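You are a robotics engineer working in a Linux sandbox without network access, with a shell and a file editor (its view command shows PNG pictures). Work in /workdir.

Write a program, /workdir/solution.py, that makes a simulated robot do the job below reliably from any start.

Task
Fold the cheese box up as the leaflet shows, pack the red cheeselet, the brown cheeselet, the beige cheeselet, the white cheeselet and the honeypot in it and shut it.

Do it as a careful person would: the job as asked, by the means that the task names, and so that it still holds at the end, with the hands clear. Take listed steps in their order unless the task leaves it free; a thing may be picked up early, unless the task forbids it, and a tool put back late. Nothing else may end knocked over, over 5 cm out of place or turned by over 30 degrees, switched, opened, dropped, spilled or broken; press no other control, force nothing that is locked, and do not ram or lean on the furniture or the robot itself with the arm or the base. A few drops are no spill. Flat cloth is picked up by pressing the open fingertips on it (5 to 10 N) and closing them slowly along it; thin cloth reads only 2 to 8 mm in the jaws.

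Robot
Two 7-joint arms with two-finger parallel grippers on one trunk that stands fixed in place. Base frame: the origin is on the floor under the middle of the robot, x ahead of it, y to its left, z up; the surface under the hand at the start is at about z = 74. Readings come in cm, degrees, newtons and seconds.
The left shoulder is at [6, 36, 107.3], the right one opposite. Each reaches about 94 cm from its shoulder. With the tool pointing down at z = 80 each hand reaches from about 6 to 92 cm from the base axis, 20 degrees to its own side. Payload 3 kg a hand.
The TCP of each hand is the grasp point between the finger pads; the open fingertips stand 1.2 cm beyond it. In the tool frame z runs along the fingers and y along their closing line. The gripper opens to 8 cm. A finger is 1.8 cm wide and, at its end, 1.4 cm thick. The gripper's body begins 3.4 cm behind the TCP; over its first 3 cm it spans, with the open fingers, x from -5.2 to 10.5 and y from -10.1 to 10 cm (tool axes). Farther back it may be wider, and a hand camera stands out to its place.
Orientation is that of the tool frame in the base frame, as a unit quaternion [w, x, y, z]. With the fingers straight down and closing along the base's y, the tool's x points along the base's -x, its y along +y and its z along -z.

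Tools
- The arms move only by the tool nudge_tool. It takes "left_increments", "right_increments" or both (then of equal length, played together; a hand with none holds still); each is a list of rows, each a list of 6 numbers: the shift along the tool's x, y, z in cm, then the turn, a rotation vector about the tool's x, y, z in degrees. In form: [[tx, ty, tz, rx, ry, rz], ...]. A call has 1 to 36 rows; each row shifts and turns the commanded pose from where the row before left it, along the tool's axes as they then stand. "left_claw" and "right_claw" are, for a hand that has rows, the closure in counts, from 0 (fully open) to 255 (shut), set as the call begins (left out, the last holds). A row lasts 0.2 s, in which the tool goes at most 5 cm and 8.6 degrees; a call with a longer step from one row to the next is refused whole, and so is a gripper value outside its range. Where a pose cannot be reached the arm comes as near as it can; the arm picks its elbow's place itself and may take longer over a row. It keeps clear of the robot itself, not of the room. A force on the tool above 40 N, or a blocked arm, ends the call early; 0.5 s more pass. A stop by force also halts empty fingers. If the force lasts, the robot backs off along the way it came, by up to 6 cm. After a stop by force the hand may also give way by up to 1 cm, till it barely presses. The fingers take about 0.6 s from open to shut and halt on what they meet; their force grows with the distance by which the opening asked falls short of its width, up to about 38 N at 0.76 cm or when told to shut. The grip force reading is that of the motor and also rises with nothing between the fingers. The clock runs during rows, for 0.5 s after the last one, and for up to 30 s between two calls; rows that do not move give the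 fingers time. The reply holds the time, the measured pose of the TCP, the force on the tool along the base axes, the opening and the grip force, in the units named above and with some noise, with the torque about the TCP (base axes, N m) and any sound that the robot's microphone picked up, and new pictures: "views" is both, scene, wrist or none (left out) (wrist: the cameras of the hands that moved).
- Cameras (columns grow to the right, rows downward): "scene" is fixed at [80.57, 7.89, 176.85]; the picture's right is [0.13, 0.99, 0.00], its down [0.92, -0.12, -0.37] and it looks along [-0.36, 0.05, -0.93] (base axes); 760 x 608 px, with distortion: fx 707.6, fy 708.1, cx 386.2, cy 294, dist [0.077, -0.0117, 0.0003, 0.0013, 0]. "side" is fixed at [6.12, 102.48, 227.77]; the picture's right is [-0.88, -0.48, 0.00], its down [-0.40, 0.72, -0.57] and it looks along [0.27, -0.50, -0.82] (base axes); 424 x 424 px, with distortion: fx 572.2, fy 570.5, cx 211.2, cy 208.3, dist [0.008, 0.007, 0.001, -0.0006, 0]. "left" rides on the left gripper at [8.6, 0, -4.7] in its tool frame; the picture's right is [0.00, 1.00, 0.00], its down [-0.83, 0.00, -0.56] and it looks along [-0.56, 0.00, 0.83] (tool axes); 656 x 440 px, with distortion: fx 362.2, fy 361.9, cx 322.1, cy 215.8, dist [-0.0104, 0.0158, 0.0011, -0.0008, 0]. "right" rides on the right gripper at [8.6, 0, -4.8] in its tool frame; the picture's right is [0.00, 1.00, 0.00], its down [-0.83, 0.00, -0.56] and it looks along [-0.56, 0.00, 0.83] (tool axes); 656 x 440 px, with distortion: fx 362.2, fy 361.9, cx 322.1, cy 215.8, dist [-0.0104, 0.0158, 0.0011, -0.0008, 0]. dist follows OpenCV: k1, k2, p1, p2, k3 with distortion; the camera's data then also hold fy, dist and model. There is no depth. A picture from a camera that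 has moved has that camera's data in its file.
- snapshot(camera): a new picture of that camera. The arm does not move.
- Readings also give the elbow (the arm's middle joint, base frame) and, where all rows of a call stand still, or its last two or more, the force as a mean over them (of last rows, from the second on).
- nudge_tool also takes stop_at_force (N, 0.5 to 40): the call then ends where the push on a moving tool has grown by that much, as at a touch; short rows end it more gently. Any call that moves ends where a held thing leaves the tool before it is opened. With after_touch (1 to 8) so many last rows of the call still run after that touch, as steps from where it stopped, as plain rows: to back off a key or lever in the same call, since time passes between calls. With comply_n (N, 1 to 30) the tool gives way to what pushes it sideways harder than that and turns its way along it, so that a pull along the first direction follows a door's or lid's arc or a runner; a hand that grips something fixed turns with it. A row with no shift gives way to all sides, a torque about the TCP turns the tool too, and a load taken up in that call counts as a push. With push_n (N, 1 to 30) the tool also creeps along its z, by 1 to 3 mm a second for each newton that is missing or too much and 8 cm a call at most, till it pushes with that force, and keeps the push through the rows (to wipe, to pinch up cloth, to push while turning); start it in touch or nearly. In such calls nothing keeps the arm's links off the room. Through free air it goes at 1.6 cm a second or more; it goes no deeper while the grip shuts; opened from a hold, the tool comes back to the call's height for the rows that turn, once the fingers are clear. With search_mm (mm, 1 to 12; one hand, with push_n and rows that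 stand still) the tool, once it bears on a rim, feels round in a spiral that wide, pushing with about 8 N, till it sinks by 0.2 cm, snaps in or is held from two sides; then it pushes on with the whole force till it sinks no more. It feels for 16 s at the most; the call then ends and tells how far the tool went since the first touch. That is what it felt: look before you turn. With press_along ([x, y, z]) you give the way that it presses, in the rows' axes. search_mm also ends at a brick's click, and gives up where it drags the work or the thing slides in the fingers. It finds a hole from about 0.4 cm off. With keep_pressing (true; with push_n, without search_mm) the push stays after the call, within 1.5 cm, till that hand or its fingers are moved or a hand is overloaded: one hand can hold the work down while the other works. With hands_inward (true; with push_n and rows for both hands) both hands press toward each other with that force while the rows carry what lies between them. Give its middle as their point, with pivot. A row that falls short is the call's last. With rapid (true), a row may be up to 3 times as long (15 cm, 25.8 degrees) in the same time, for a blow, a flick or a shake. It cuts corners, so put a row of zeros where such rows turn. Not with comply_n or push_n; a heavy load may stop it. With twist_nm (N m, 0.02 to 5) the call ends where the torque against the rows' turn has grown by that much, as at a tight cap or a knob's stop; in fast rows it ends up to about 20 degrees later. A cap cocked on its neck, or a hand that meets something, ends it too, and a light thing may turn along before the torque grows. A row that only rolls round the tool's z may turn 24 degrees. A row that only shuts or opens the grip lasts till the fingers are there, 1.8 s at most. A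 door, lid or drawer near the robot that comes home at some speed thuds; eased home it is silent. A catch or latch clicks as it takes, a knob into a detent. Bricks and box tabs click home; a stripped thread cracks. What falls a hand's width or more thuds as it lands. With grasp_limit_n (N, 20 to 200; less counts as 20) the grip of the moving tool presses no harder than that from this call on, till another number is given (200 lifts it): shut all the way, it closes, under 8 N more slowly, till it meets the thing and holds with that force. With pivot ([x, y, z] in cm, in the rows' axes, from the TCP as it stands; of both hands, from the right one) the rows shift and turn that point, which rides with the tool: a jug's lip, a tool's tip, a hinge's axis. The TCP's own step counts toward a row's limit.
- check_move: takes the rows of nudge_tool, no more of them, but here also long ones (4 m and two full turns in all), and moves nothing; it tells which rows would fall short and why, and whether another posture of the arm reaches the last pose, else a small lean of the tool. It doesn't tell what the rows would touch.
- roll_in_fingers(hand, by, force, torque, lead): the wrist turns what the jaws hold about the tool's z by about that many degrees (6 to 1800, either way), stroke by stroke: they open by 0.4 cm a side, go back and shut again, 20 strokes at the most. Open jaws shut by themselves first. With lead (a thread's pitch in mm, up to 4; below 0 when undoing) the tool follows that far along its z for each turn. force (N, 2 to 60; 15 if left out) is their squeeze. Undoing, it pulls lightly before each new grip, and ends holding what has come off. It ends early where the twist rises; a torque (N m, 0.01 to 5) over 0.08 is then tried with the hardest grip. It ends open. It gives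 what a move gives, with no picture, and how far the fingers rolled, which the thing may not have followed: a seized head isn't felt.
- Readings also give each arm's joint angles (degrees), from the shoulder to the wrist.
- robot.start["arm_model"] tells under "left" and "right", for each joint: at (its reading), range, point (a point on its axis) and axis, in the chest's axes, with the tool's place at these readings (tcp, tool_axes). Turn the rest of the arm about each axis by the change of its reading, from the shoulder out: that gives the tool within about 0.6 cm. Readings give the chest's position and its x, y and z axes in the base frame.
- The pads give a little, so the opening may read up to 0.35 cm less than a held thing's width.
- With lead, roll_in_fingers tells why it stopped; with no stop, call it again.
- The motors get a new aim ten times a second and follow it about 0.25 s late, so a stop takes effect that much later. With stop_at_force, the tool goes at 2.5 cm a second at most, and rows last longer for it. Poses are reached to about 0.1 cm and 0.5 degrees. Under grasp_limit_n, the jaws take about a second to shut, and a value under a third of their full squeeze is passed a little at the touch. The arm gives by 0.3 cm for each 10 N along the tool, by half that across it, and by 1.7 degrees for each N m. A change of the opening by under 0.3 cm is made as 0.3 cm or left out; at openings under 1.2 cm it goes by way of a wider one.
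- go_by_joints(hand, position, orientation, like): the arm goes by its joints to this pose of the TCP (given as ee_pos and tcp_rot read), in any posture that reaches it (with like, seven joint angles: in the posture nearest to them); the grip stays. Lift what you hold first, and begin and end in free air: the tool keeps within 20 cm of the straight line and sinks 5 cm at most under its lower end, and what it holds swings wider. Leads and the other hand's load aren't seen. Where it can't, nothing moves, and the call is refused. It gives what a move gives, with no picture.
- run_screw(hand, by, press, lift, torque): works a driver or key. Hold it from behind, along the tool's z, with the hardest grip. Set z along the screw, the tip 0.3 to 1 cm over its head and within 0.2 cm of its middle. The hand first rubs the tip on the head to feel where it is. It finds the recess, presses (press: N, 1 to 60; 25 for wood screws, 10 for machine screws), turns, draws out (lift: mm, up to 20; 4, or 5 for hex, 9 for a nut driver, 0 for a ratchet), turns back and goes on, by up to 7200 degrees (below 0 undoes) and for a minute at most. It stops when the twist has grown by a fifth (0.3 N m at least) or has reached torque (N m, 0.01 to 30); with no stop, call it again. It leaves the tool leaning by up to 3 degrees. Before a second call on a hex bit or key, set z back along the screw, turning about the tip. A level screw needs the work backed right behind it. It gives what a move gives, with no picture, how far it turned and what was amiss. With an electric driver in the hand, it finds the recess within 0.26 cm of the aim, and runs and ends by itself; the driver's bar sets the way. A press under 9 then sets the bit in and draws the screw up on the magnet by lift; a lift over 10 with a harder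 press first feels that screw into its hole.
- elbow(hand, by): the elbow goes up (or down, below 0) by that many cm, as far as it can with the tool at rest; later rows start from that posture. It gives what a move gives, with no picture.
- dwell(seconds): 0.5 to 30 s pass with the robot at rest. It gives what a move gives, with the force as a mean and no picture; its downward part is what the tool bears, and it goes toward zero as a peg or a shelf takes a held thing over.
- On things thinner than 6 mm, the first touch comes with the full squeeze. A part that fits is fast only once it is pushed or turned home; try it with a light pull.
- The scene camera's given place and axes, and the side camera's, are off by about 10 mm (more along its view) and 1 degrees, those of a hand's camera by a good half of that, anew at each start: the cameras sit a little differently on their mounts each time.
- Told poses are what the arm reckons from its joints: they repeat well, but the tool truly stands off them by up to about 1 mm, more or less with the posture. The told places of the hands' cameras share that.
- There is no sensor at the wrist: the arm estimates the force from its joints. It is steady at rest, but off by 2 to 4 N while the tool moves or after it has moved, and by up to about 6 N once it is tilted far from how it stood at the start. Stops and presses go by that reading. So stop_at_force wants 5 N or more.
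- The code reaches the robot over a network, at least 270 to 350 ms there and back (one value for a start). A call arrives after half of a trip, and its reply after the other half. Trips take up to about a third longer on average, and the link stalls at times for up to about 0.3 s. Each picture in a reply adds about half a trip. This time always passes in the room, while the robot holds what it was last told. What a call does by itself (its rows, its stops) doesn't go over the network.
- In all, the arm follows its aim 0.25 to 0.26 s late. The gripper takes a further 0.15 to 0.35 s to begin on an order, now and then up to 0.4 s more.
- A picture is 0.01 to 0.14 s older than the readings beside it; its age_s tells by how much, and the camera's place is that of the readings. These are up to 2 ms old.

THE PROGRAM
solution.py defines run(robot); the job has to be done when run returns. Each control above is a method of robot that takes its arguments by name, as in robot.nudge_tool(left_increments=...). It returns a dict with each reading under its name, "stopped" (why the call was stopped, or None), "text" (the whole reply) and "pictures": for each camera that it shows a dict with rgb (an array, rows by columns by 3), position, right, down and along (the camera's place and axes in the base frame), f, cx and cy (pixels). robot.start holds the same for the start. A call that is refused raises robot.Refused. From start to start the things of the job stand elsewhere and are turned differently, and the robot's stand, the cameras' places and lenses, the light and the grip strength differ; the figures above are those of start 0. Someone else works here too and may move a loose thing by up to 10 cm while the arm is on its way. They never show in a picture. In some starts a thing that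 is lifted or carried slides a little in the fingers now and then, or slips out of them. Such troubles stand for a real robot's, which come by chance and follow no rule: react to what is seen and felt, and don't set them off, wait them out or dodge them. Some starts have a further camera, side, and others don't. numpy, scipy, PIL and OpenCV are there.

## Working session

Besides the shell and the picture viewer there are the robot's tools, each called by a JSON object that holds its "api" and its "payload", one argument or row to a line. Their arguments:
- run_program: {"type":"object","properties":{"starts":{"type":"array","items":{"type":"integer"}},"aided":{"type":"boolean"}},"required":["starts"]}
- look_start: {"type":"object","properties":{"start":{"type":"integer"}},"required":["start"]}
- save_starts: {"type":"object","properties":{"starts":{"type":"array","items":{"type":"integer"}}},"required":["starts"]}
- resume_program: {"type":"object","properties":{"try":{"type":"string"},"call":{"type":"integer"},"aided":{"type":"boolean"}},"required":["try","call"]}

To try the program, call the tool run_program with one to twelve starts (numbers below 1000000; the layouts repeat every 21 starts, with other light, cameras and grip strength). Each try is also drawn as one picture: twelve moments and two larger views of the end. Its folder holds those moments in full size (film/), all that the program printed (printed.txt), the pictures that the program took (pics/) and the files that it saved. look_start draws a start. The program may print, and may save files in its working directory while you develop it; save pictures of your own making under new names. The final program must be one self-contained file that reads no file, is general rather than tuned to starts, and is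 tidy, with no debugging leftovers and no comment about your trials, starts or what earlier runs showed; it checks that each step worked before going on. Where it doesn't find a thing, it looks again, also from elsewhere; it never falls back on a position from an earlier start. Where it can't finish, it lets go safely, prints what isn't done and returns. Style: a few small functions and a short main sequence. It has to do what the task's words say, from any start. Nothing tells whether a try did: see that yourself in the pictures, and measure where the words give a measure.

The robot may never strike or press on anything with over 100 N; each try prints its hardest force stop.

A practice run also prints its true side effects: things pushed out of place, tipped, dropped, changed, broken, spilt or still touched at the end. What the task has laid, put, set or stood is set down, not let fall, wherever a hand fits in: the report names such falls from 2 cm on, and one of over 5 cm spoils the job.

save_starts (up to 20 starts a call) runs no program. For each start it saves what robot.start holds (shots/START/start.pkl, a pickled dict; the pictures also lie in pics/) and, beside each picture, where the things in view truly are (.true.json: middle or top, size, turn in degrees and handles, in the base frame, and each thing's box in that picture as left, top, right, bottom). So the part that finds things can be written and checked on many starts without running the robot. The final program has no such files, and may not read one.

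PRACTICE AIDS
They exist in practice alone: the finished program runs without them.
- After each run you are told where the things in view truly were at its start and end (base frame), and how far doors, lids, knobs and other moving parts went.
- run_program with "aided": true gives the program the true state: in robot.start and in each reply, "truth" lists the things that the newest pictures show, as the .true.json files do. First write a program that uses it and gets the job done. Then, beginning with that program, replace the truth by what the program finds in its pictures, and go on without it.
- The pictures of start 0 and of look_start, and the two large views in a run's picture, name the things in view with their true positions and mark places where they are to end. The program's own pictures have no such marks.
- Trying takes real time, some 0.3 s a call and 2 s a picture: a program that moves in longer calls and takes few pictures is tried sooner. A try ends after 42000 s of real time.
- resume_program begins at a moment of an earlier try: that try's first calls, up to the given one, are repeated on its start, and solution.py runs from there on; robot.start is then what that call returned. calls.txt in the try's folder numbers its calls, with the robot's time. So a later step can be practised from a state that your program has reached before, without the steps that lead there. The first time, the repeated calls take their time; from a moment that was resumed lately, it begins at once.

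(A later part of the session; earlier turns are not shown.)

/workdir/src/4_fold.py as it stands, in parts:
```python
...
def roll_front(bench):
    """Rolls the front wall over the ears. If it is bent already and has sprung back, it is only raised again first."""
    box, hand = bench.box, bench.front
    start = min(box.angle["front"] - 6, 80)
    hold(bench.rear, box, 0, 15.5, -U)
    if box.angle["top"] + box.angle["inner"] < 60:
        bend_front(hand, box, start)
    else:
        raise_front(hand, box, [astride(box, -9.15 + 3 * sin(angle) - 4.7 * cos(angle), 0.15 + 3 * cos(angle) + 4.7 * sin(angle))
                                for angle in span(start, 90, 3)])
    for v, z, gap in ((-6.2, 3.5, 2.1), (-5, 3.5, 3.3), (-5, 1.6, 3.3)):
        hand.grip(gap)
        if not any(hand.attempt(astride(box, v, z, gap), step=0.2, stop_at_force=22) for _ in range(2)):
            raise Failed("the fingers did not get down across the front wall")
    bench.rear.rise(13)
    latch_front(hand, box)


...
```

{"api": "resume_program", "payload": {
  "try": "086_start52",
  "call": 355,
  "aided": true
}}

```text
start 52: the program ran to its end; ended at 1078 s after 79 calls; force stops 0; side effects: none; picture: runs/096_start52/film.png
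truly, at the start (base frame, cm): cheese box middle [57.8, 5.2, 74.1], turned 133.0 degrees; red cheeselet middle [69.1, 46.4, 75.2], turned 49.0 degrees; cheese box inside top [57.7, 5.1, 74.3], turned 133.0 degrees; brown cheeselet middle [56.3, 41.8, 75.2], turned -52.0 degrees; beige cheeselet middle [70.2, 31.1, 75.2], turned -110.0 degrees; white cheeselet middle [69.7, -37.7, 75.2], turned -136.0 degrees; honeypot middle [62.2, -25.0, 75.5], turned -13.0 degrees; cheese box left back ear middle [57.0, -10.8, 74.1], turned to 0.0 degrees (shut 90.0, open 0.0); cheese box left lid wing middle [48.0, -17.9, 74.1], turned to 0.0 degrees (shut 90.0, open 0.0); cheese box back wall middle [49.4, -2.7, 74.1], turned to -0.0 degrees (shut 90.0, open 0.0); cheese box lid middle [41.3, -10.4, 74.1], turned to 0.0 degrees (shut 90.0, open 0.0); cheese box left side middle [65.4, -2.8, 74.1], turned to 0.0 degrees (shut 90.0, open 0.0); cheese box lid flap middle [33.6, -17.7, 74.1], turned to 0.0 degrees (shut 90.0, open 0.0); cheese box right front ear middle [58.7, 21.4, 74.1], turned to -0.0 degrees (shut 90.0, open 0.0); cheese box right side middle [50.2, 13.3, 74.1], turned to 0.0 degrees (shut 90.0, open 0.0); cheese box right lid wing middle [34.1, -3.3, 74.1], turned to 0.0 degrees (shut 90.0, open 0.0)
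truly, at the end (base frame, cm): cheese box middle [54.6, 4.8, 74.2], turned -173.0 degrees; red cheeselet middle [69.1, 46.4, 75.2], turned 49.0 degrees; cheese box inside top [54.6, 4.7, 74.3], turned -173.0 degrees; brown cheeselet middle [56.3, 41.8, 75.2], turned -52.0 degrees; beige cheeselet middle [72.1, 37.1, 75.2], turned -111.0 degrees; white cheeselet middle [69.0, -41.0, 75.2], turned -136.0 degrees; honeypot middle [56.9, -41.2, 75.5], turned -15.0 degrees; cheese box lid flap middle [58.6, -28.3, 74.2], turned to 1.3 degrees (shut 90.0, open 0.0); cheese box wall top middle [53.5, 13.6, 79.1], turned to 89.7 degrees (shut 90.0, open 0.0); cheese box right lid wing middle [47.3, -19.3, 74.2], turned to 1.3 degrees (shut 90.0, open 0.0); cheese box front wall middle [53.5, 13.9, 76.6], turned to 89.4 degrees (shut 90.0, open 0.0); cheese box inner wall middle [53.6, 13.2, 76.6], turned to 89.5 degrees (shut 90.0, open 0.0); cheese box left front ear middle [59.3, 14.3, 76.6], turned to 89.6 degrees (shut 90.0, open 0.0); cheese box lid middle [57.3, -17.7, 74.2], turned to -0.4 degrees (shut 90.0, open 0.0); cheese box right front ear middle [47.8, 12.9, 76.6], turned to 89.6 degrees (shut 90.0, open 0.0); cheese box left lid wing middle [67.4, -16.9, 74.2], turned to 1.3 degrees (shut 90.0, open 0.0)
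truly, parts that move: cheese box left back ear turns from 90 (shut) to 0 (open) degrees: 0 at the start, 0 to 47.2 on the way, 47 at the end; cheese box left lid wing turns from 90 (shut) to 0 (open) degrees: 0 at the start, 0 to 1.3 on the way, 1.3 at the end; cheese box back wall turns from 90 (shut) to 0 (open) degrees: -0 at the start, -1.3 to 0.4 on the way, 0.3 at the end; cheese box lid turns from 90 (shut) to 0 (open) degrees: 0 at the start, -0.4 to 0 on the way, -0.4 at the end; cheese box left side turns from 90 (shut) to 0 (open) degrees: 0 at the start, 0 to 90 on the way, 89.2 at the end; cheese box lid flap turns from 90 (shut) to 0 (open) degrees: 0 at the start, 0 to 1.4 on the way, 1.3 at the end; cheese box right front ear turns from 90 (shut) to 0 (open) degrees: -0 at the start, -0 to 112 on the way, 89.6 at the end; cheese box right side turns from 90 (shut) to 0 (open) degrees: 0 at the start, 0 to 90 on the way, 89.2 at the end
```

```bash
cd /workdir && dev/z 096 120 130 | grep -v " R " | sed -n '/look/,$p' | head -60
```

```text
look #391 t992 [54.6 4.8 186.5] FR=51 TO=57(-58) IN=23(+66) s-~85 e--=82 s+~85 e+-=82(+10) 
> roll_front
#398 t1018 L 12 [0.06 -14.42 11.99] F [-0.1 -0.5 -0.2] g2.08/0 
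#399 t1019 L 3 [0.1 -14.29 5.57] F [0.7 0.7 0.9] g2.08/0 
#400 t1024 L 17 [0.13 -8.86 5.36] F [-2.9 -14.1 16.4] g1.89/0 
T raised [-8.86 5.36] F [-14. 16.] g1.89 box [-0.1 0.] FR=92 TO=67 IN=23 e--=109 e+-=108 
#404 t1026 L 1 [0.14 -8.77 5.31] F [-1.7 -11.1 14.] g1.92/0 
#405 t1028 L 7 [0.16 -8.6 5.29] F [-0.4 -3.6 4.1] g2.05/0 TOUCH6
#406 t1031 L 9 [0.1 -8.44 3.74] F [0.3 1.4 8.] g2.13/2 
#407 t1034 L 1 [0.05 -8.27 4.09] F [0.6 -1. 2.5] g3.32/0 
#408 t1035 L 3 [0.04 -8.09 3.49] F [-0.2 -1.7 3.4] g3.35/0 
#409 t1036 L 1 [0.04 -8.07 3.5] F [-0.4 -1.7 3.2] g3.35/0 
#410 t1039 L 10 [0.04 -8.08 1.67] F [-1.6 0.2 4.7] g3.35/0 
T down [-8.08 1.67] F [0. 5.] g3.35 box [-0. -0.5] FR=88 TO=97 IN=50 s-=90 s+=90 e--=90 e+-=90 
#414 t1044 L 3 [0.04 -8.31 1.42] F [-1. 1. 9.5] g2.35/4 
#415 t1045 L 2 [0.06 -8.7 1.41] F [-3.9 0.3 8.] g1.89/31 
#416 t1048 L 4 [0.07 -8.87 1.4] F [-2.3 -2.5 8.8] g1.30/30 
#417 t1050 L 5 [0.08 -8.82 1.29] F [-1.5 -2.9 7.5] g0.92/35 
#418 t1052 L 4 [0.08 -8.92 1.34] F [-0.3 -0.6 6.5] g0.92/35 
#419 t1054 L 5 [0.11 -8.83 1.29] F [-0.1 -3.1 7.4] g0.92/35 
#420 t1056 L 1 [0.05 -8.85 1.14] F [-0.9 -2.2 1.1] g1.32/0 
#421 t1058 L 6 [0.08 -8.82 0.69] F [-2.1 -3.8 9.3] g1.32/0 ['heard: click, click']
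#422 t1059 L 4 [0.14 -8.74 0.58] F [-0.5 -3. 18.3] g1.32/0 
#423 t1061 L 1 [0.14 -8.74 0.57] F [-4.1 -3.2 20.8] g0.92/35 
#424 t1063 L 1 [0.14 -8.72 0.58] F [-0.6 -1.4 1.2] g1.32/0 
#425 t1064 L 2 [0.08 -8.89 1.29] F [0.5 -1.6 0.3] g1.32/0 
#426 t1066 L 1 [0.03 -8.88 1.28] F [-0.4 -1.2 0.8] g7.99/0 
T open [-8.88 1.28] F [-1. 1.] g7.99 box [0. -0.] FR=89 TO=90 IN=90 s-=89 s+=89 e--=90 e+-=90 CLICK
#428 t1068 L 2 [0.06 -8.89 6.98] F [0.1 -1.6 0.7] g7.99/0 
#429 t1069 L 4 [0.23 -8.99 23.93] F [0.7 -0.8 0.7] g7.99/0 
#430 t1072 L 12 [0.79 -28.33 29.96] F [1.3 -0.5 1.] g7.99/0 
look #434 t1077 [54.6 4.7 186.9] FR=89 TO=90(+4) IN=90(-14) s-~93 e--=90 s+~91 e+-=90 
```

```bash
cd /workdir && sed -i 's/step=0.2, stop_at_force=22) for _ in range(2))/step=0.2, stop_at_force=22) for _ in range(3))/' src/4_fold.py && dev/build aid
```

```text
(no output)
```

{"api": "run_program", "payload": {
  "starts": [63,64,65,66,67,68,69,70,71,72,73,74],
  "aided": true
}}

```text
start 63: the program ran to its end; ended at 1249 s after 518 calls; force stops 1, the hardest at 40 N; side effects: none; picture: runs/097_start63/film.png
truly, at the start (base frame, cm): cheese box middle [51.2, 13.1, 74.1], turned 37.0 degrees; red cheeselet middle [65.5, 31.3, 75.2], turned 130.0 degrees; cheese box inside top [51.1, 13.2, 74.3], turned 37.0 degrees; brown cheeselet middle [47.5, 51.7, 75.2], turned -116.0 degrees; beige cheeselet middle [68.5, 39.9, 75.2], turned 14.0 degrees; white cheeselet middle [49.5, -19.7, 75.2], turned 89.0 degrees; honeypot middle [64.0, -20.4, 75.5], turned 170.0 degrees; box leaflet middle [83.0, -2.6, 87.3], turned -100.0 degrees; cheese box inner wall middle [61.5, -0.7, 74.1], turned to 0.0 degrees (shut 90.0, open 0.0); cheese box wall top middle [59.8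, 1.5, 74.1], turned to -0.0 degrees (shut 90.0, open 0.0); cheese box right lid wing middle [45.5, 37.6, 74.1], turned to 0.0 degrees (shut 90.0, open 0.0); cheese box front wall middle [58.2, 3.8, 74.1], turned to -0.0 degrees (shut 90.0, open 0.0); cheese box lid middle [37.6, 31.3, 74.1], turned to 0.0 degrees (shut 90.0, open 0.0); cheese box right front ear middle [67.1, 10.3, 74.1], turned to -0.0 degrees (shut 90.0, open 0.0); cheese box left front ear middle [49.3, -3.0, 74.1], turned to -0.0 degrees (shut 90.0, open 0.0); cheese box lid flap middle [31.2, 39.8, 74.1], turned to 0.0 degrees (shut 90.0, open 0.0)
truly, at the end (base frame, cm): cheese box middle [46.3, -4.2, 74.2], turned 1.0 degrees; red cheeselet middle [71.1, 30.1, 75.2], turned 131.0 degrees; cheese box inside top [46.3, -4.0, 74.3], turned 1.0 degrees; brown cheeselet middle [47.9, 54.1, 75.2], turned -116.0 degrees; beige cheeselet middle [68.5, 39.9, 75.2], turned 14.0 degrees; white cheeselet middle [50.0, -36.8, 75.2], turned 89.0 degrees; honeypot middle [60.0, -37.0, 75.5], turned -161.0 degrees; cheese box lid flap middle [45.6, 29.2, 74.2], turned to 1.3 degrees (shut 90.0, open 0.0); cheese box wall top middle [46.6, -16.3, 78.4], turned to 40.9 degrees (shut 90.0, open 0.0); cheese box inner wall middle [46.5, -14.0, 79.4], turned to 69.1 degrees (shut 90.0, open 0.0); cheese box lid middle [45.8, 18.5, 74.1], turned to 0.0 degrees (shut 90.0, open 0.0); cheese box front wall middle [46.5, -14.9, 76.1], turned to 52.0 degrees (shut 90.0, open 0.0); cheese box right lid wing middle [55.9, 19.1, 74.2], turned to 1.2 degrees (shut 90.0, open 0.0); cheese box right front ear middle [52.3, -13.1, 76.7], turned to 85.4 degrees (shut 90.0, open 0.0); cheese box left front ear middle [40.8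, -13.3, 76.6], turned to 87.3 degrees (shut 90.0, open 0.0); cheese box left lid wing middle [35.7, 18.6, 74.2], turned to 1.2 degrees (shut 90.0, open 0.0)
truly, parts that move: cheese box inner wall turns from 90 (shut) to 0 (open) degrees: 0 at the start, 0 to 123 on the way, 69.1 at the end; cheese box wall top turns from 90 (shut) to 0 (open) degrees: -0 at the start, -0.1 to 70.4 on the way, 40.9 at the end; cheese box right lid wing turns from 90 (shut) to 0 (open) degrees: 0 at the start, 0 to 1.5 on the way, 1.2 at the end; cheese box front wall turns from 90 (shut) to 0 (open) degrees: -0 at the start, -2 to 91.4 on the way, 52 at the end; cheese box lid turns from 90 (shut) to 0 (open) degrees: 0 at the start, -2.5 to 4.6 on the way, 0 at the end; cheese box right front ear turns from 90 (shut) to 0 (open) degrees: -0 at the start, -24.8 to 142 on the way, 85.4 at the end; cheese box left front ear turns from 90 (shut) to 0 (open) degrees: -0 at the start, -41.2 to 145.6 on the way, 87.3 at the end; cheese box lid flap turns from 90 (shut) to 0 (open) degrees: 0 at the start, 0 to 1.9 on the way, 1.3 at the end
To push the blank to its place: the fingers missed the honeypot.
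To roll the front wall over till it clicks: the fingers did not get down across the front wall.
To roll the front wall over till it clicks: the fingers did not get down across the front wall.
Stopped: could not roll the front wall over till it clicks. Not done: fold the tray, fold the lid, pack the box, shut the box.

start 64: the program ran to its end; ended at 2235 s after 870 calls; force stops 1, the hardest at 40 N; side effects: none; picture: runs/097_start64/film.png
truly, at the start (base frame, cm): cheese box middle [73.4, 0.7, 74.1], turned 169.0 degrees; red cheeselet middle [57.3, 19.3, 75.2], turned -98.0 degrees; cheese box inside top [73.4, 0.5, 74.3], turned 169.0 degrees; brown cheeselet middle [94.0, 27.3, 75.2], turned 25.0 degrees; beige cheeselet middle [68.1, 36.6, 75.2], turned -119.0 degrees; white cheeselet middle [47.9, -11.2, 75.2], turned -56.0 degrees; honeypot middle [49.9, -37.5, 75.5], turned 26.0 degrees; cheese box lid middle [69.0, -21.6, 74.1], turned to 0.0 degrees (shut 90.0, open 0.0); cheese box right lid wing middle [59.0, -20.0, 74.1], turned to 0.0 degrees (shut 90.0, open 0.0); cheese box lid flap middle [67.0, -32.1, 74.1], turned to 0.0 degrees (shut 90.0, open 0.0); cheese box back wall middle [71.2, -10.7, 74.1], turned to -0.0 degrees (shut 90.0, open 0.0); cheese box right back ear middle [60.3, -8.5, 74.1], turned to 0.0 degrees (shut 90.0, open 0.0); cheese box left lid wing middle [78.9, -23.9, 74.1], turned to 0.0 degrees (shut 90.0, open 0.0); cheese box left back ear middle [82.1, -12.8, 74.1], turned to 0.0 degrees (shut 90.0, open 0.0); cheese box right front ear middle [64.8, 14.4, 74.1], turned to -0.0 degrees (shut 90.0, open 0.0); cheese box right side middle [62.5, 2.8, 74.1], turned to 0.0 degrees (shut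 90.0, open 0.0)
truly, at the end (base frame, cm): cheese box middle [57.4, 5.1, 74.1], turned 177.0 degrees; red cheeselet middle [61.8, 8.9, 75.5], turned -150.0 degrees; cheese box inside top [57.4, 5.0, 74.3], turned 177.0 degrees; brown cheeselet middle [53.7, 9.2, 75.5], turned 51.0 degrees; beige cheeselet middle [61.2, 1.0, 75.5], turned -76.0 degrees; white cheeselet middle [53.8, 1.2, 75.5], turned -108.0 degrees; honeypot middle [57.8, 4.8, 75.8], turned 24.0 degrees; cheese box wall top middle [57.9, 14.0, 79.1], turned to 89.9 degrees (shut 90.0, open 0.0); cheese box right front ear middle [52.2, 14.3, 76.6], turned to 89.6 degrees (shut 90.0, open 0.0); cheese box front wall middle [57.9, 14.3, 76.6], turned to 89.5 degrees (shut 90.0, open 0.0); cheese box inner wall middle [57.9, 13.7, 76.6], turned to 90.7 degrees (shut 90.0, open 0.0); cheese box lid flap middle [57.9, 13.2, 76.4], turned to 83.6 degrees (shut 90.0, open 0.0); cheese box left front ear middle [63.6, 13.7, 76.6], turned to 89.6 degrees (shut 90.0, open 0.0); cheese box lid middle [57.4, 4.4, 78.7], turned to 94.5 degrees (shut 90.0, open 0.0); cheese box right side middle [48.8, 5.6, 76.6], turned to 89.6 degrees (shut 90.0, open 0.0); cheese box right lid wing middle [49.2, 5.1, 76.8], turned to 88.8 degrees (shut 90.0, open 0.0)
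truly, parts that move: cheese box lid turns from 90 (shut) to 0 (open) degrees: 0 at the start, -2.6 to 94.5 on the way, 94.5 at the end; cheese box right lid wing turns from 90 (shut) to 0 (open) degrees: 0 at the start, -0.1 to 152.1 on the way, 88.8 at the end; cheese box lid flap turns from 90 (shut) to 0 (open) degrees: 0 at the start, 0 to 98.2 on the way, 83.6 at the end; cheese box back wall turns from 90 (shut) to 0 (open) degrees: -0 at the start, -4 to 90.7 on the way, 87.5 at the end; cheese box right back ear turns from 90 (shut) to 0 (open) degrees: 0 at the start, -9 to 162.9 on the way, 89.5 at the end; cheese box left lid wing turns from 90 (shut) to 0 (open) degrees: 0 at the start, -0.1 to 150.6 on the way, 88.1 at the end; cheese box left back ear turns from 90 (shut) to 0 (open) degrees: 0 at the start, -23.2 to 165.7 on the way, 89.5 at the end; cheese box right front ear turns from 90 (shut) to 0 (open) degrees: -0 at the start, -8.7 to 144 on the way, 89.6 at the end
To push the blank to its place: the left hand fell short (stopped in row 10 (left hand): the held thing left the tool; the commanded pose is now the measured one).
To roll the front wall over till it clicks: the fingers did not get down across the front wall.
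To fold the panel ('wing', 1): the right hand fell short (stopped in row 28 (left hand): the force on the tool passed its limit at 40 N (the readings are from after the stop); the commanded pose is now the measured one).
To pack the brown cheeselet: the left hand fell short (stopped in row 4 (left hand): the held thing left the tool; the commanded pose is now the measured one).
To pack the brown cheeselet: the brown cheeselet is no longer where it was.
To pack the brown cheeselet: the left hand fell short (out of reach).
The box is folded, packed and shut.

start 65: the program ran to its end; ended at 1934 s after 772 calls; force stops 0; side effects: none; picture: runs/097_start65/film.png
truly, at the start (base frame, cm): cheese box middle [61.7, -8.0, 74.1], turned 98.0 degrees; red cheeselet middle [62.2, 25.7, 75.2], turned 13.0 degrees; cheese box inside top [61.5, -8.0, 74.3], turned 98.0 degrees; brown cheeselet middle [73.4, 35.9, 75.2], turned 173.0 degrees; beige cheeselet middle [63.9, 42.9, 75.2], turned 20.0 degrees; white cheeselet middle [62.5, -36.9, 75.2], turned 119.0 degrees; honeypot middle [80.8, -35.3, 75.5], turned 146.0 degrees; cheese box left back ear middle [51.6, -20.5, 74.1], turned to 0.0 degrees (shut 90.0, open 0.0); cheese box left lid wing middle [40.1, -21.0, 74.1], turned to 0.0 degrees (shut 90.0, open 0.0); cheese box back wall middle [50.1, -9.5, 74.1], turned to -0.0 degrees (shut 90.0, open 0.0); cheese box left side middle [63.1, -19.0, 74.1], turned to 0.0 degrees (shut 90.0, open 0.0); cheese box lid middle [39.1, -11.0, 74.1], turned to -0.0 degrees (shut 90.0, open 0.0); cheese box lid flap middle [28.6, -12.4, 74.1], turned to -0.0 degrees (shut 90.0, open 0.0); cheese box right back ear middle [48.7, 1.5, 74.1], turned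 to 0.0 degrees (shut 90.0, open 0.0); cheese box right lid wing middle [37.5, -1.0, 74.1], turned to 0.0 degrees (shut 90.0, open 0.0); cheese box left front ear middle [74.8, -17.4, 74.1], turned to -0.0 degrees (shut 90.0, open 0.0)
truly, at the end (base frame, cm): cheese box middle [56.2, 3.2, 74.1], turned -178.0 degrees; red cheeselet middle [60.2, 7.4, 75.5], turned -31.0 degrees; cheese box inside top [56.3, 3.0, 74.3], turned -178.0 degrees; brown cheeselet middle [52.3, 7.0, 75.5], turned -131.0 degrees; beige cheeselet middle [60.8, -0.7, 75.5], turned 68.0 degrees; white cheeselet middle [53.0, -0.9, 75.5], turned 76.0 degrees; honeypot middle [56.4, 3.0, 75.8], turned 148.0 degrees; cheese box wall top middle [55.9, 12.1, 79.1], turned to 87.2 degrees (shut 90.0, open 0.0); cheese box front wall middle [55.9, 12.4, 76.6], turned to 89.4 degrees (shut 90.0, open 0.0); cheese box inner wall middle [55.9, 11.7, 76.7], turned to 92.0 degrees (shut 90.0, open 0.0); cheese box right front ear middle [50.1, 11.8, 76.6], turned to 89.6 degrees (shut 90.0, open 0.0); cheese box left front ear middle [61.6, 12.3, 76.6], turned to 89.6 degrees (shut 90.0, open 0.0); cheese box lid flap middle [55.9, 11.2, 76.4], turned to 85.1 degrees (shut 90.0, open 0.0); cheese box back wall middle [56.6, -6.0, 76.6], turned to 87.6 degrees (shut 90.0, open 0.0); cheese box lid middle [56.3, 2.5, 78.7], turned to 94.6 degrees (shut 90.0, open 0.0); cheese box left back ear middle [62.5, -5.4, 76.6], turned to 89.6 degrees (shut 90.0, open 0.0)
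truly, parts that move: cheese box left back ear turns from 90 (shut) to 0 (open) degrees: 0 at the start, -21.2 to 165.1 on the way, 89.6 at the end; cheese box left lid wing turns from 90 (shut) to 0 (open) degrees: 0 at the start, -0.3 to 157 on the way, 91.2 at the end; cheese box back wall turns from 90 (shut) to 0 (open) degrees: -0 at the start, -3.6 to 90.7 on the way, 87.6 at the end; cheese box left side turns from 90 (shut) to 0 (open) degrees: 0 at the start, 0 to 145.2 on the way, 89.6 at the end; cheese box lid turns from 90 (shut) to 0 (open) degrees: -0 at the start, -2.6 to 94.6 on the way, 94.6 at the end; cheese box lid flap turns from 90 (shut) to 0 (open) degrees: -0 at the start, -0 to 100 on the way, 85.1 at the end; cheese box right back ear turns from 90 (shut) to 0 (open) degrees: 0 at the start, -26.3 to 163.4 on the way, 89.4 at the end; cheese box right lid wing turns from 90 (shut) to 0 (open) degrees: 0 at the start, -0.1 to 154.6 on the way, 90 at the end
To roll the front wall over till it clicks: the fingers did not get down across the front wall.
To pack the brown cheeselet: the fingers missed the brown cheeselet.
The box is folded, packed and shut.

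start 66: the program ran to its end; ended at 1926 s after 751 calls; force stops 0; side effects: none; picture: runs/097_start66/film.png
truly, at the start (base frame, cm): cheese box middle [58.7, 12.5, 74.1], turned 175.0 degrees; red cheeselet middle [39.2, 18.2, 75.2], turned -5.0 degrees; cheese box inside top [58.7, 12.3, 74.3], turned 175.0 degrees; brown cheeselet middle [65.8, 58.7, 75.2], turned 49.0 degrees; beige cheeselet middle [58.4, 37.9, 75.2], turned 162.0 degrees; white cheeselet middle [39.2, -28.0, 75.2], turned 84.0 degrees; honeypot middle [41.9, 2.6, 75.5], turned -119.0 degrees; cheese box left lid wing middle [66.7, -11.4, 74.1], turned to 0.0 degrees (shut 90.0, open 0.0); cheese box lid middle [56.7, -10.2, 74.1], turned to 0.0 degrees (shut 90.0, open 0.0); cheese box inner wall middle [60.3, 29.6, 74.1], turned to 0.0 degrees (shut 90.0, open 0.0); cheese box right front ear middle [48.7, 25.2, 74.1], turned to -0.0 degrees (shut 90.0, open 0.0); cheese box lid flap middle [55.7, -20.8, 74.1], turned to 0.0 degrees (shut 90.0, open 0.0); cheese box wall top middle [60.0, 26.8, 74.1], turned to -0.0 degrees (shut 90.0, open 0.0); cheese box front wall middle [59.8, 24.1, 74.1], turned to -0.0 degrees (shut 90.0, open 0.0); cheese box back wall middle [57.7, 0.9, 74.1], turned to -0.0 degrees (shut 90.0, open 0.0); cheese box left back ear middle [68.7, -0.1, 74.1], turned to 0.0 degrees (shut 90.0, open 0.0)
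truly, at the end (base frame, cm): cheese box middle [51.4, 3.5, 74.1], turned -178.0 degrees; red cheeselet middle [55.2, 7.6, 75.5], turned -55.0 degrees; cheese box inside top [51.4, 3.3, 74.3], turned -178.0 degrees; brown cheeselet middle [47.6, 7.3, 75.5], turned 101.0 degrees; beige cheeselet middle [55.5, -0.3, 75.5], turned -151.0 degrees; white cheeselet middle [47.7, -0.8, 75.5], turned 38.0 degrees; honeypot middle [51.6, 3.8, 75.8], turned -116.0 degrees; cheese box wall top middle [51.2, 12.3, 79.1], turned to 87.7 degrees (shut 90.0, open 0.0); cheese box front wall middle [51.2, 12.7, 76.6], turned to 89.4 degrees (shut 90.0, open 0.0); cheese box inner wall middle [51.2, 11.9, 76.7], turned to 91.4 degrees (shut 90.0, open 0.0); cheese box left front ear middle [56.9, 12.5, 76.6], turned to 89.6 degrees (shut 90.0, open 0.0); cheese box lid flap middle [51.2, 11.5, 76.4], turned to 85.1 degrees (shut 90.0, open 0.0); cheese box right front ear middle [45.4, 12.1, 76.6], turned to 89.6 degrees (shut 90.0, open 0.0); cheese box back wall middle [51.7, -5.8, 76.6], turned to 87.5 degrees (shut 90.0, open 0.0); cheese box right back ear middle [45.8, -5.5, 76.6], turned to 89.4 degrees (shut 90.0, open 0.0); cheese box lid middle [51.5, 2.8, 78.7], turned to 94.6 degrees (shut 90.0, open 0.0)
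truly, parts that move: cheese box left lid wing turns from 90 (shut) to 0 (open) degrees: 0 at the start, -0.1 to 157.5 on the way, 91.8 at the end; cheese box lid turns from 90 (shut) to 0 (open) degrees: 0 at the start, -2.7 to 94.6 on the way, 94.6 at the end; cheese box inner wall turns from 90 (shut) to 0 (open) degrees: 0 at the start, 0 to 106 on the way, 91.4 at the end; cheese box right front ear turns from 90 (shut) to 0 (open) degrees: -0 at the start, -31.8 to 147.8 on the way, 89.6 at the end; cheese box lid flap turns from 90 (shut) to 0 (open) degrees: 0 at the start, -0.2 to 99.6 on the way, 85.1 at the end; cheese box wall top turns from 90 (shut) to 0 (open) degrees: -0 at the start, -0.1 to 98 on the way, 87.7 at the end; cheese box front wall turns from 90 (shut) to 0 (open) degrees: -0 at the start, -1.2 to 93 on the way, 89.4 at the end; cheese box back wall turns from 90 (shut) to 0 (open) degrees: -0 at the start, -4.6 to 90.7 on the way, 87.5 at the end
To push the blank to its place: the fingers missed the red cheeselet.
To pack the brown cheeselet: the left hand fell short (stopped in row 5 (left hand): the held thing left the tool; the commanded pose is now the measured one).
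The box is folded, packed and shut.

start 67: the program ran to its end; ended at 1924 s after 768 calls; force stops 0; side effects: none; picture: runs/097_start67/film.png
truly, at the start (base frame, cm): cheese box middle [63.4, 10.8, 74.1], turned 178.0 degrees; red cheeselet middle [76.7, 33.4, 75.2], turned -162.0 degrees; cheese box inside top [63.4, 10.7, 74.3], turned 178.0 degrees; brown cheeselet middle [72.7, 46.8, 75.2], turned -75.0 degrees; beige cheeselet middle [50.8, 33.3, 75.2], turned 78.0 degrees; white cheeselet middle [77.0, -29.4, 75.2], turned -63.0 degrees; honeypot middle [55.3, -26.4, 75.5], turned -21.0 degrees; cheese box lid flap middle [62.0, -22.5, 74.1], turned to 0.0 degrees (shut 90.0, open 0.0); cheese box lid middle [62.4, -11.9, 74.1], turned to 0.0 degrees (shut 90.0, open 0.0); cheese box left lid wing middle [72.5, -12.6, 74.1], turned to 0.0 degrees (shut 90.0, open 0.0); cheese box right lid wing middle [52.3, -11.8, 74.1], turned to 0.0 degrees (shut 90.0, open 0.0); cheese box right front ear middle [52.8, 23.0, 74.1], turned to -0.0 degrees (shut 90.0, open 0.0); cheese box back wall middle [62.9, -0.8, 74.1], turned to -0.0 degrees (shut 90.0, open 0.0); cheese box left back ear middle [74.0, -1.2, 74.1], turned to 0.0 degrees (shut 90.0, open 0.0); cheese box inner wall middle [64.1, 28.0, 74.1], turned to 0.0 degrees (shut 90.0, open 0.0); cheese box wall top middle [64.0, 25.2, 74.1], turned to -0.0 degrees (shut 90.0, open 0.0)
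truly, at the end (base frame, cm): cheese box middle [53.8, 2.3, 74.1], turned -176.0 degrees; red cheeselet middle [57.4, 6.6, 75.5], turned 157.0 degrees; cheese box inside top [53.8, 2.2, 74.3], turned -176.0 degrees; brown cheeselet middle [49.6, 6.2, 75.5], turned -27.0 degrees; beige cheeselet middle [57.9, -1.2, 75.5], turned 128.0 degrees; white cheeselet middle [50.2, -1.8, 75.5], turned -74.0 degrees; honeypot middle [54.1, 2.3, 75.8], turned -18.0 degrees; cheese box wall top middle [53.2, 11.2, 79.1], turned to 87.5 degrees (shut 90.0, open 0.0); cheese box front wall middle [53.2, 11.5, 76.6], turned to 89.4 degrees (shut 90.0, open 0.0); cheese box inner wall middle [53.2, 10.8, 76.7], turned to 91.7 degrees (shut 90.0, open 0.0); cheese box left front ear middle [58.9, 11.5, 76.6], turned to 89.6 degrees (shut 90.0, open 0.0); cheese box right front ear middle [47.5, 10.8, 76.6], turned to 89.6 degrees (shut 90.0, open 0.0); cheese box lid flap middle [53.3, 10.3, 76.4], turned to 85.1 degrees (shut 90.0, open 0.0); cheese box back wall middle [54.4, -6.9, 76.6], turned to 87.6 degrees (shut 90.0, open 0.0); cheese box right back ear middle [48.4, -6.9, 76.6], turned to 89.5 degrees (shut 90.0, open 0.0); cheese box left back ear middle [60.2, -6.1, 76.6], turned to 89.5 degrees (shut 90.0, open 0.0)
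truly, parts that move: cheese box lid flap turns from 90 (shut) to 0 (open) degrees: 0 at the start, 0 to 96.4 on the way, 85.1 at the end; cheese box lid turns from 90 (shut) to 0 (open) degrees: 0 at the start, -2.5 to 94.6 on the way, 94.6 at the end; cheese box left lid wing turns from 90 (shut) to 0 (open) degrees: 0 at the start, -0.2 to 157.9 on the way, 92.1 at the end; cheese box right lid wing turns from 90 (shut) to 0 (open) degrees: 0 at the start, -0.1 to 158.5 on the way, 92.6 at the end; cheese box right front ear turns from 90 (shut) to 0 (open) degrees: -0 at the start, -27.8 to 145.1 on the way, 89.6 at the end; cheese box back wall turns from 90 (shut) to 0 (open) degrees: -0 at the start, -3.4 to 90.7 on the way, 87.6 at the end; cheese box left back ear turns from 90 (shut) to 0 (open) degrees: 0 at the start, -27.1 to 163.9 on the way, 89.5 at the end; cheese box inner wall turns from 90 (shut) to 0 (open) degrees: 0 at the start, 0 to 112.3 on the way, 91.7 at the end
The box is folded, packed and shut.

start 68: the program ran to its end; ended at 1900 s after 760 calls; force stops 0; side effects: none; picture: runs/097_start68/film.png
truly, at the start (base frame, cm): cheese box middle [63.0, -3.7, 74.1], turned -179.0 degrees; red cheeselet middle [56.8, 29.2, 75.2], turned -138.0 degrees; cheese box inside top [63.0, -3.8, 74.3], turned -179.0 degrees; brown cheeselet middle [33.9, 11.8, 75.2], turned 2.0 degrees; beige cheeselet middle [65.9, 27.2, 75.2], turned -57.0 degrees; white cheeselet middle [49.4, -39.4, 75.2], turned -7.0 degrees; honeypot middle [36.3, -44.1, 75.5], turned 122.0 degrees; cheese box right lid wing middle [53.4, -26.9, 74.1], turned to 0.0 degrees (shut 90.0, open 0.0); cheese box right back ear middle [52.2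, -15.5, 74.1], turned to 0.0 degrees (shut 90.0, open 0.0); cheese box lid middle [63.5, -26.4, 74.1], turned to 0.0 degrees (shut 90.0, open 0.0); cheese box back wall middle [63.3, -15.3, 74.1], turned to -0.0 degrees (shut 90.0, open 0.0); cheese box lid flap middle [63.7, -37.0, 74.1], turned to 0.0 degrees (shut 90.0, open 0.0); cheese box right side middle [51.9, -3.9, 74.1], turned to 0.0 degrees (shut 90.0, open 0.0); cheese box left lid wing middle [73.6, -26.5, 74.1], turned to 0.0 degrees (shut 90.0, open 0.0); cheese box left back ear middle [74.4, -15.0, 74.1], turned to 0.0 degrees (shut 90.0, open 0.0); cheese box inner wall middle [62.7, 13.5, 74.1], turned to 0.0 degrees (shut 90.0, open 0.0)
truly, at the end (base frame, cm): cheese box middle [54.4, 4.4, 74.1], turned -175.0 degrees; red cheeselet middle [58.1, 8.6, 75.5], turned -175.0 degrees; cheese box inside top [54.4, 4.2, 74.3], turned -175.0 degrees; brown cheeselet middle [50.2, 8.0, 75.5], turned 52.0 degrees; beige cheeselet middle [58.8, 0.7, 75.5], turned -7.0 degrees; white cheeselet middle [51.2, 0.1, 75.5], turned -47.0 degrees; honeypot middle [54.3, 4.3, 75.8], turned 127.0 degrees; cheese box wall top middle [53.6, 13.2, 79.1], turned to 87.8 degrees (shut 90.0, open 0.0); cheese box front wall middle [53.6, 13.5, 76.6], turned to 89.4 degrees (shut 90.0, open 0.0); cheese box inner wall middle [53.6, 12.8, 76.7], turned to 91.3 degrees (shut 90.0, open 0.0); cheese box left front ear middle [59.3, 13.7, 76.6], turned to 89.6 degrees (shut 90.0, open 0.0); cheese box right front ear middle [47.9, 12.6, 76.6], turned to 89.6 degrees (shut 90.0, open 0.0); cheese box lid flap middle [53.7, 12.3, 76.4], turned to 85.1 degrees (shut 90.0, open 0.0); cheese box lid middle [54.5, 3.7, 78.7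], turned to 94.6 degrees (shut 90.0, open 0.0); cheese box right back ear middle [49.3, -5.0, 76.6], turned to 89.5 degrees (shut 90.0, open 0.0); cheese box back wall middle [55.3, -4.9, 76.6], turned to 87.5 degrees (shut 90.0, open 0.0)
truly, parts that move: cheese box right lid wing turns from 90 (shut) to 0 (open) degrees: 0 at the start, -0.3 to 150.6 on the way, 88 at the end; cheese box right back ear turns from 90 (shut) to 0 (open) degrees: 0 at the start, -14.7 to 164.8 on the way, 89.5 at the end; cheese box lid turns from 90 (shut) to 0 (open) degrees: 0 at the start, -2.7 to 94.6 on the way, 94.6 at the end; cheese box back wall turns from 90 (shut) to 0 (open) degrees: -0 at the start, -4 to 90.7 on the way, 87.5 at the end; cheese box lid flap turns from 90 (shut) to 0 (open) degrees: 0 at the start, 0 to 102.2 on the way, 85.1 at the end; cheese box right side turns from 90 (shut) to 0 (open) degrees: 0 at the start, 0 to 143 on the way, 89.6 at the end; cheese box left lid wing turns from 90 (shut) to 0 (open) degrees: 0 at the start, -0.1 to 150.4 on the way, 88.1 at the end; cheese box left back ear turns from 90 (shut) to 0 (open) degrees: 0 at the start, -24.1 to 164.8 on the way, 89.5 at the end
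To push the blank to its place: the fingers did not get down beside the red cheeselet.
To push the blank to its place: the left hand fell short (stopped in row 3 (left hand): the held thing left the tool; the commanded pose is now the measured one).
The box is folded, packed and shut.

start 69: the program ran to its end; ended at 2083 s after 808 calls; force stops 0; side effects: none; picture: runs/097_start69/film.png
truly, at the start (base frame, cm): cheese box middle [56.6, 7.7, 74.1], turned 117.0 degrees; red cheeselet middle [56.6, 54.3, 75.2], turned 50.0 degrees; cheese box inside top [56.4, 7.7, 74.3], turned 117.0 degrees; brown cheeselet middle [40.6, 32.1, 75.2], turned 7.0 degrees; beige cheeselet middle [69.7, 47.7, 75.2], turned 87.0 degrees; white cheeselet middle [47.8, -32.2, 75.2], turned -98.0 degrees; honeypot middle [60.6, -25.5, 75.5], turned -79.0 degrees; cheese box left back ear middle [51.4, -7.4, 74.1], turned to 0.0 degrees (shut 90.0, open 0.0); cheese box left side middle [61.7, -2.1, 74.1], turned to 0.0 degrees (shut 90.0, open 0.0); cheese box back wall middle [46.2, 2.4, 74.1], turned to -0.0 degrees (shut 90.0, open 0.0); cheese box left lid wing middle [40.7, -11.8, 74.1], turned to 0.0 degrees (shut 90.0, open 0.0); cheese box lid middle [36.4, -2.7, 74.1], turned to 0.0 degrees (shut 90.0, open 0.0); cheese box left front ear middle [72.1, 3.3, 74.1], turned to -0.0 degrees (shut 90.0, open 0.0); cheese box front wall middle [66.9, 13.1, 74.1], turned to -0.0 degrees (shut 90.0, open 0.0); cheese box right back ear middle [41.2, 12.3, 74.1], turned to 0.0 degrees (shut 90.0, open 0.0); cheese box right side middle [51.5, 17.6, 74.1], turned to 0.0 degrees (shut 90.0, open 0.0)
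truly, at the end (base frame, cm): cheese box middle [52.0, 2.9, 74.1], turned -177.0 degrees; cheese box inside top [52.0, 2.8, 74.3], turned -177.0 degrees; white cheeselet middle [48.2, -1.2, 75.5], turned -141.0 degrees; honeypot middle [52.1, 2.9, 75.8], turned -76.0 degrees; cheese box wall top middle [51.5, 11.8, 79.1], turned to 88.4 degrees (shut 90.0, open 0.0); cheese box front wall middle [51.5, 12.1, 76.6], turned to 89.4 degrees (shut 90.0, open 0.0); cheese box inner wall middle [51.5, 11.4, 76.7], turned to 90.7 degrees (shut 90.0, open 0.0); cheese box left front ear middle [57.2, 12.0, 76.6], turned to 89.6 degrees (shut 90.0, open 0.0); cheese box lid flap middle [51.6, 10.9, 76.4], turned to 85.1 degrees (shut 90.0, open 0.0); cheese box right front ear middle [45.8, 11.5, 76.6], turned to 89.6 degrees (shut 90.0, open 0.0); cheese box back wall middle [52.5, -6.3, 76.6], turned to 87.5 degrees (shut 90.0, open 0.0); cheese box right back ear middle [46.5, -6.2, 76.6], turned to 89.5 degrees (shut 90.0, open 0.0); cheese box left back ear middle [58.3, -5.6, 76.6], turned to 89.4 degrees (shut 90.0, open 0.0); cheese box lid middle [52.0, 2.2, 78.7], turned to 94.6 degrees (shut 90.0, open 0.0); cheese box left side middle [60.6, 3.4, 76.6], turned to 89.7 degrees (shut 90.0, open 0.0); cheese box left lid wing middle [60.2, 2.9, 76.8], turned to 88.9 degrees (shut 90.0, open 0.0)
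truly, parts that move: cheese box left back ear turns from 90 (shut) to 0 (open) degrees: 0 at the start, -27.8 to 161.8 on the way, 89.4 at the end; cheese box left side turns from 90 (shut) to 0 (open) degrees: 0 at the start, 0 to 148 on the way, 89.7 at the end; cheese box back wall turns from 90 (shut) to 0 (open) degrees: -0 at the start, -4.4 to 90.6 on the way, 87.5 at the end; cheese box left lid wing turns from 90 (shut) to 0 (open) degrees: 0 at the start, -0.1 to 152.1 on the way, 88.9 at the end; cheese box lid turns from 90 (shut) to 0 (open) degrees: 0 at the start, -2.6 to 94.6 on the way, 94.6 at the end; cheese box left front ear turns from 90 (shut) to 0 (open) degrees: -0 at the start, -27.8 to 144.9 on the way, 89.6 at the end; cheese box front wall turns from 90 (shut) to 0 (open) degrees: -0 at the start, -0.4 to 93.9 on the way, 89.4 at the end; cheese box right back ear turns from 90 (shut) to 0 (open) degrees: 0 at the start, -27.8 to 167.5 on the way, 89.5 at the end
To roll the front wall over till it clicks: the fingers did not get down across the front wall.
To roll the front wall over till it clicks: the fingers did not get down across the front wall.
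The box is folded, packed and shut.

start 70: the program ran to its end; ended at 1150 s after 459 calls; force stops 0; side effects: none; picture: runs/097_start70/film.png
truly, at the start (base frame, cm): cheese box middle [61.2, 8.2, 74.1], turned -165.0 degrees; red cheeselet middle [42.5, -0.3, 75.2], turned -17.0 degrees; cheese box inside top [61.2, 8.1, 74.3], turned -165.0 degrees; brown cheeselet middle [90.2, 23.3, 75.2], turned -26.0 degrees; beige cheeselet middle [51.7, 33.2, 75.2], turned -36.0 degrees; white cheeselet middle [70.3, -33.7, 75.2], turned 69.0 degrees; honeypot middle [60.3, -35.2, 75.5], turned -33.0 degrees; cheese box front wall middle [58.2, 19.5, 74.1], turned to -0.0 degrees (shut 90.0, open 0.0); cheese box left front ear middle [68.9, 22.4, 74.1], turned to -0.0 degrees (shut 90.0, open 0.0); cheese box wall top middle [57.5, 22.2, 74.1], turned to -0.0 degrees (shut 90.0, open 0.0); cheese box inner wall middle [56.8, 24.8, 74.1], turned to 0.0 degrees (shut 90.0, open 0.0); cheese box left side middle [71.9, 11.1, 74.1], turned to 0.0 degrees (shut 90.0, open 0.0); cheese box right front ear middle [47.5, 16.8, 74.1], turned to -0.0 degrees (shut 90.0, open 0.0); cheese box lid flap middle [69.7, -24.0, 74.1], turned to 0.0 degrees (shut 90.0, open 0.0); cheese box right side middle [50.4, 5.4, 74.1], turned to 0.0 degrees (shut 90.0, open 0.0); cheese box right lid wing middle [57.3, -16.6, 74.1], turned to 0.0 degrees (shut 90.0, open 0.0)
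truly, at the end (base frame, cm): cheese box middle [52.5, 3.4, 74.2], turned -180.0 degrees; red cheeselet middle [43.9, -41.0, 75.2], turned -16.0 degrees; cheese box inside top [52.5, 3.2, 74.3], turned -180.0 degrees; brown cheeselet middle [90.2, 23.3, 75.2], turned -26.0 degrees; beige cheeselet middle [49.2, 37.0, 75.2], turned -36.0 degrees; white cheeselet middle [70.0, -40.9, 75.2], turned 9.0 degrees; honeypot middle [60.2, -41.2, 75.5], turned -33.0 degrees; cheese box inner wall middle [52.5, 14.7, 80.9], turned to 1.3 degrees (shut 90.0, open 0.0); cheese box lid flap middle [52.7, -30.0, 74.2], turned to 1.3 degrees (shut 90.0, open 0.0); cheese box wall top middle [52.5, 15.6, 78.3], turned to 56.1 degrees (shut 90.0, open 0.0); cheese box lid middle [52.6, -19.3, 74.2], turned to -0.0 degrees (shut 90.0, open 0.0); cheese box front wall middle [52.5, 14.1, 76.1], turned to 50.8 degrees (shut 90.0, open 0.0); cheese box right lid wing middle [42.5, -19.7, 74.2], turned to 1.3 degrees (shut 90.0, open 0.0); cheese box left lid wing middle [62.7, -19.6, 74.2], turned to 1.3 degrees (shut 90.0, open 0.0); cheese box right front ear middle [46.6, 12.4, 76.7], turned to 85.5 degrees (shut 90.0, open 0.0); cheese box left front ear middle [58.3, 12.5, 76.7], turned to 85.0 degrees (shut 90.0, open 0.0)
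truly, parts that move: cheese box front wall turns from 90 (shut) to 0 (open) degrees: -0 at the start, -1.1 to 92.9 on the way, 50.8 at the end; cheese box left front ear turns from 90 (shut) to 0 (open) degrees: -0 at the start, -23.3 to 144.8 on the way, 85 at the end; cheese box wall top turns from 90 (shut) to 0 (open) degrees: -0 at the start, -0.1 to 96 on the way, 56.1 at the end; cheese box inner wall turns from 90 (shut) to 0 (open) degrees: 0 at the start, -0.1 to 14.4 on the way, 1.3 at the end; cheese box left side turns from 90 (shut) to 0 (open) degrees: 0 at the start, 0 to 146.1 on the way, 87.2 at the end; cheese box right front ear turns from 90 (shut) to 0 (open) degrees: -0 at the start, -25.9 to 145.9 on the way, 85.5 at the end; cheese box lid flap turns from 90 (shut) to 0 (open) degrees: 0 at the start, 0 to 1.9 on the way, 1.3 at the end; cheese box right side turns from 90 (shut) to 0 (open) degrees: 0 at the start, 0 to 147 on the way, 87.8 at the end
To roll the front wall over till it clicks: the fingers did not get down across the front wall.
To roll the front wall over till it clicks: the fingers did not get down across the front wall.
To roll the front wall over till it clicks: the fingers did not get down across the front wall.
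Stopped: could not roll the front wall over till it clicks. Not done: fold the tray, fold the lid, pack the box, shut the box.

start 71: the program ran to its end; ended at 1927 s after 758 calls; force stops 0; side effects: none; picture: runs/097_start71/film.png
truly, at the start (base frame, cm): cheese box middle [65.2, 14.3, 74.1], turned -174.0 degrees; red cheeselet middle [85.6, 23.3, 75.2], turned 20.0 degrees; cheese box inside top [65.2, 14.2, 74.3], turned -174.0 degrees; brown cheeselet middle [72.4, 46.2, 75.2], turned 88.0 degrees; beige cheeselet middle [89.1, 32.8, 75.2], turned 125.0 degrees; white cheeselet middle [48.6, -15.6, 75.2], turned -147.0 degrees; honeypot middle [71.1, -33.7, 75.5], turned 9.0 degrees; cheese box right back ear middle [55.4, 1.6, 74.1], turned to 0.0 degrees (shut 90.0, open 0.0); cheese box right lid wing middle [57.6, -9.7, 74.1], turned to 0.0 degrees (shut 90.0, open 0.0); cheese box right side middle [54.1, 13.2, 74.1], turned to 0.0 degrees (shut 90.0, open 0.0); cheese box lid middle [67.6, -8.3, 74.1], turned to 0.0 degrees (shut 90.0, open 0.0); cheese box back wall middle [66.4, 2.8, 74.1], turned to -0.0 degrees (shut 90.0, open 0.0); cheese box lid flap middle [68.7, -18.8, 74.1], turned to 0.0 degrees (shut 90.0, open 0.0)
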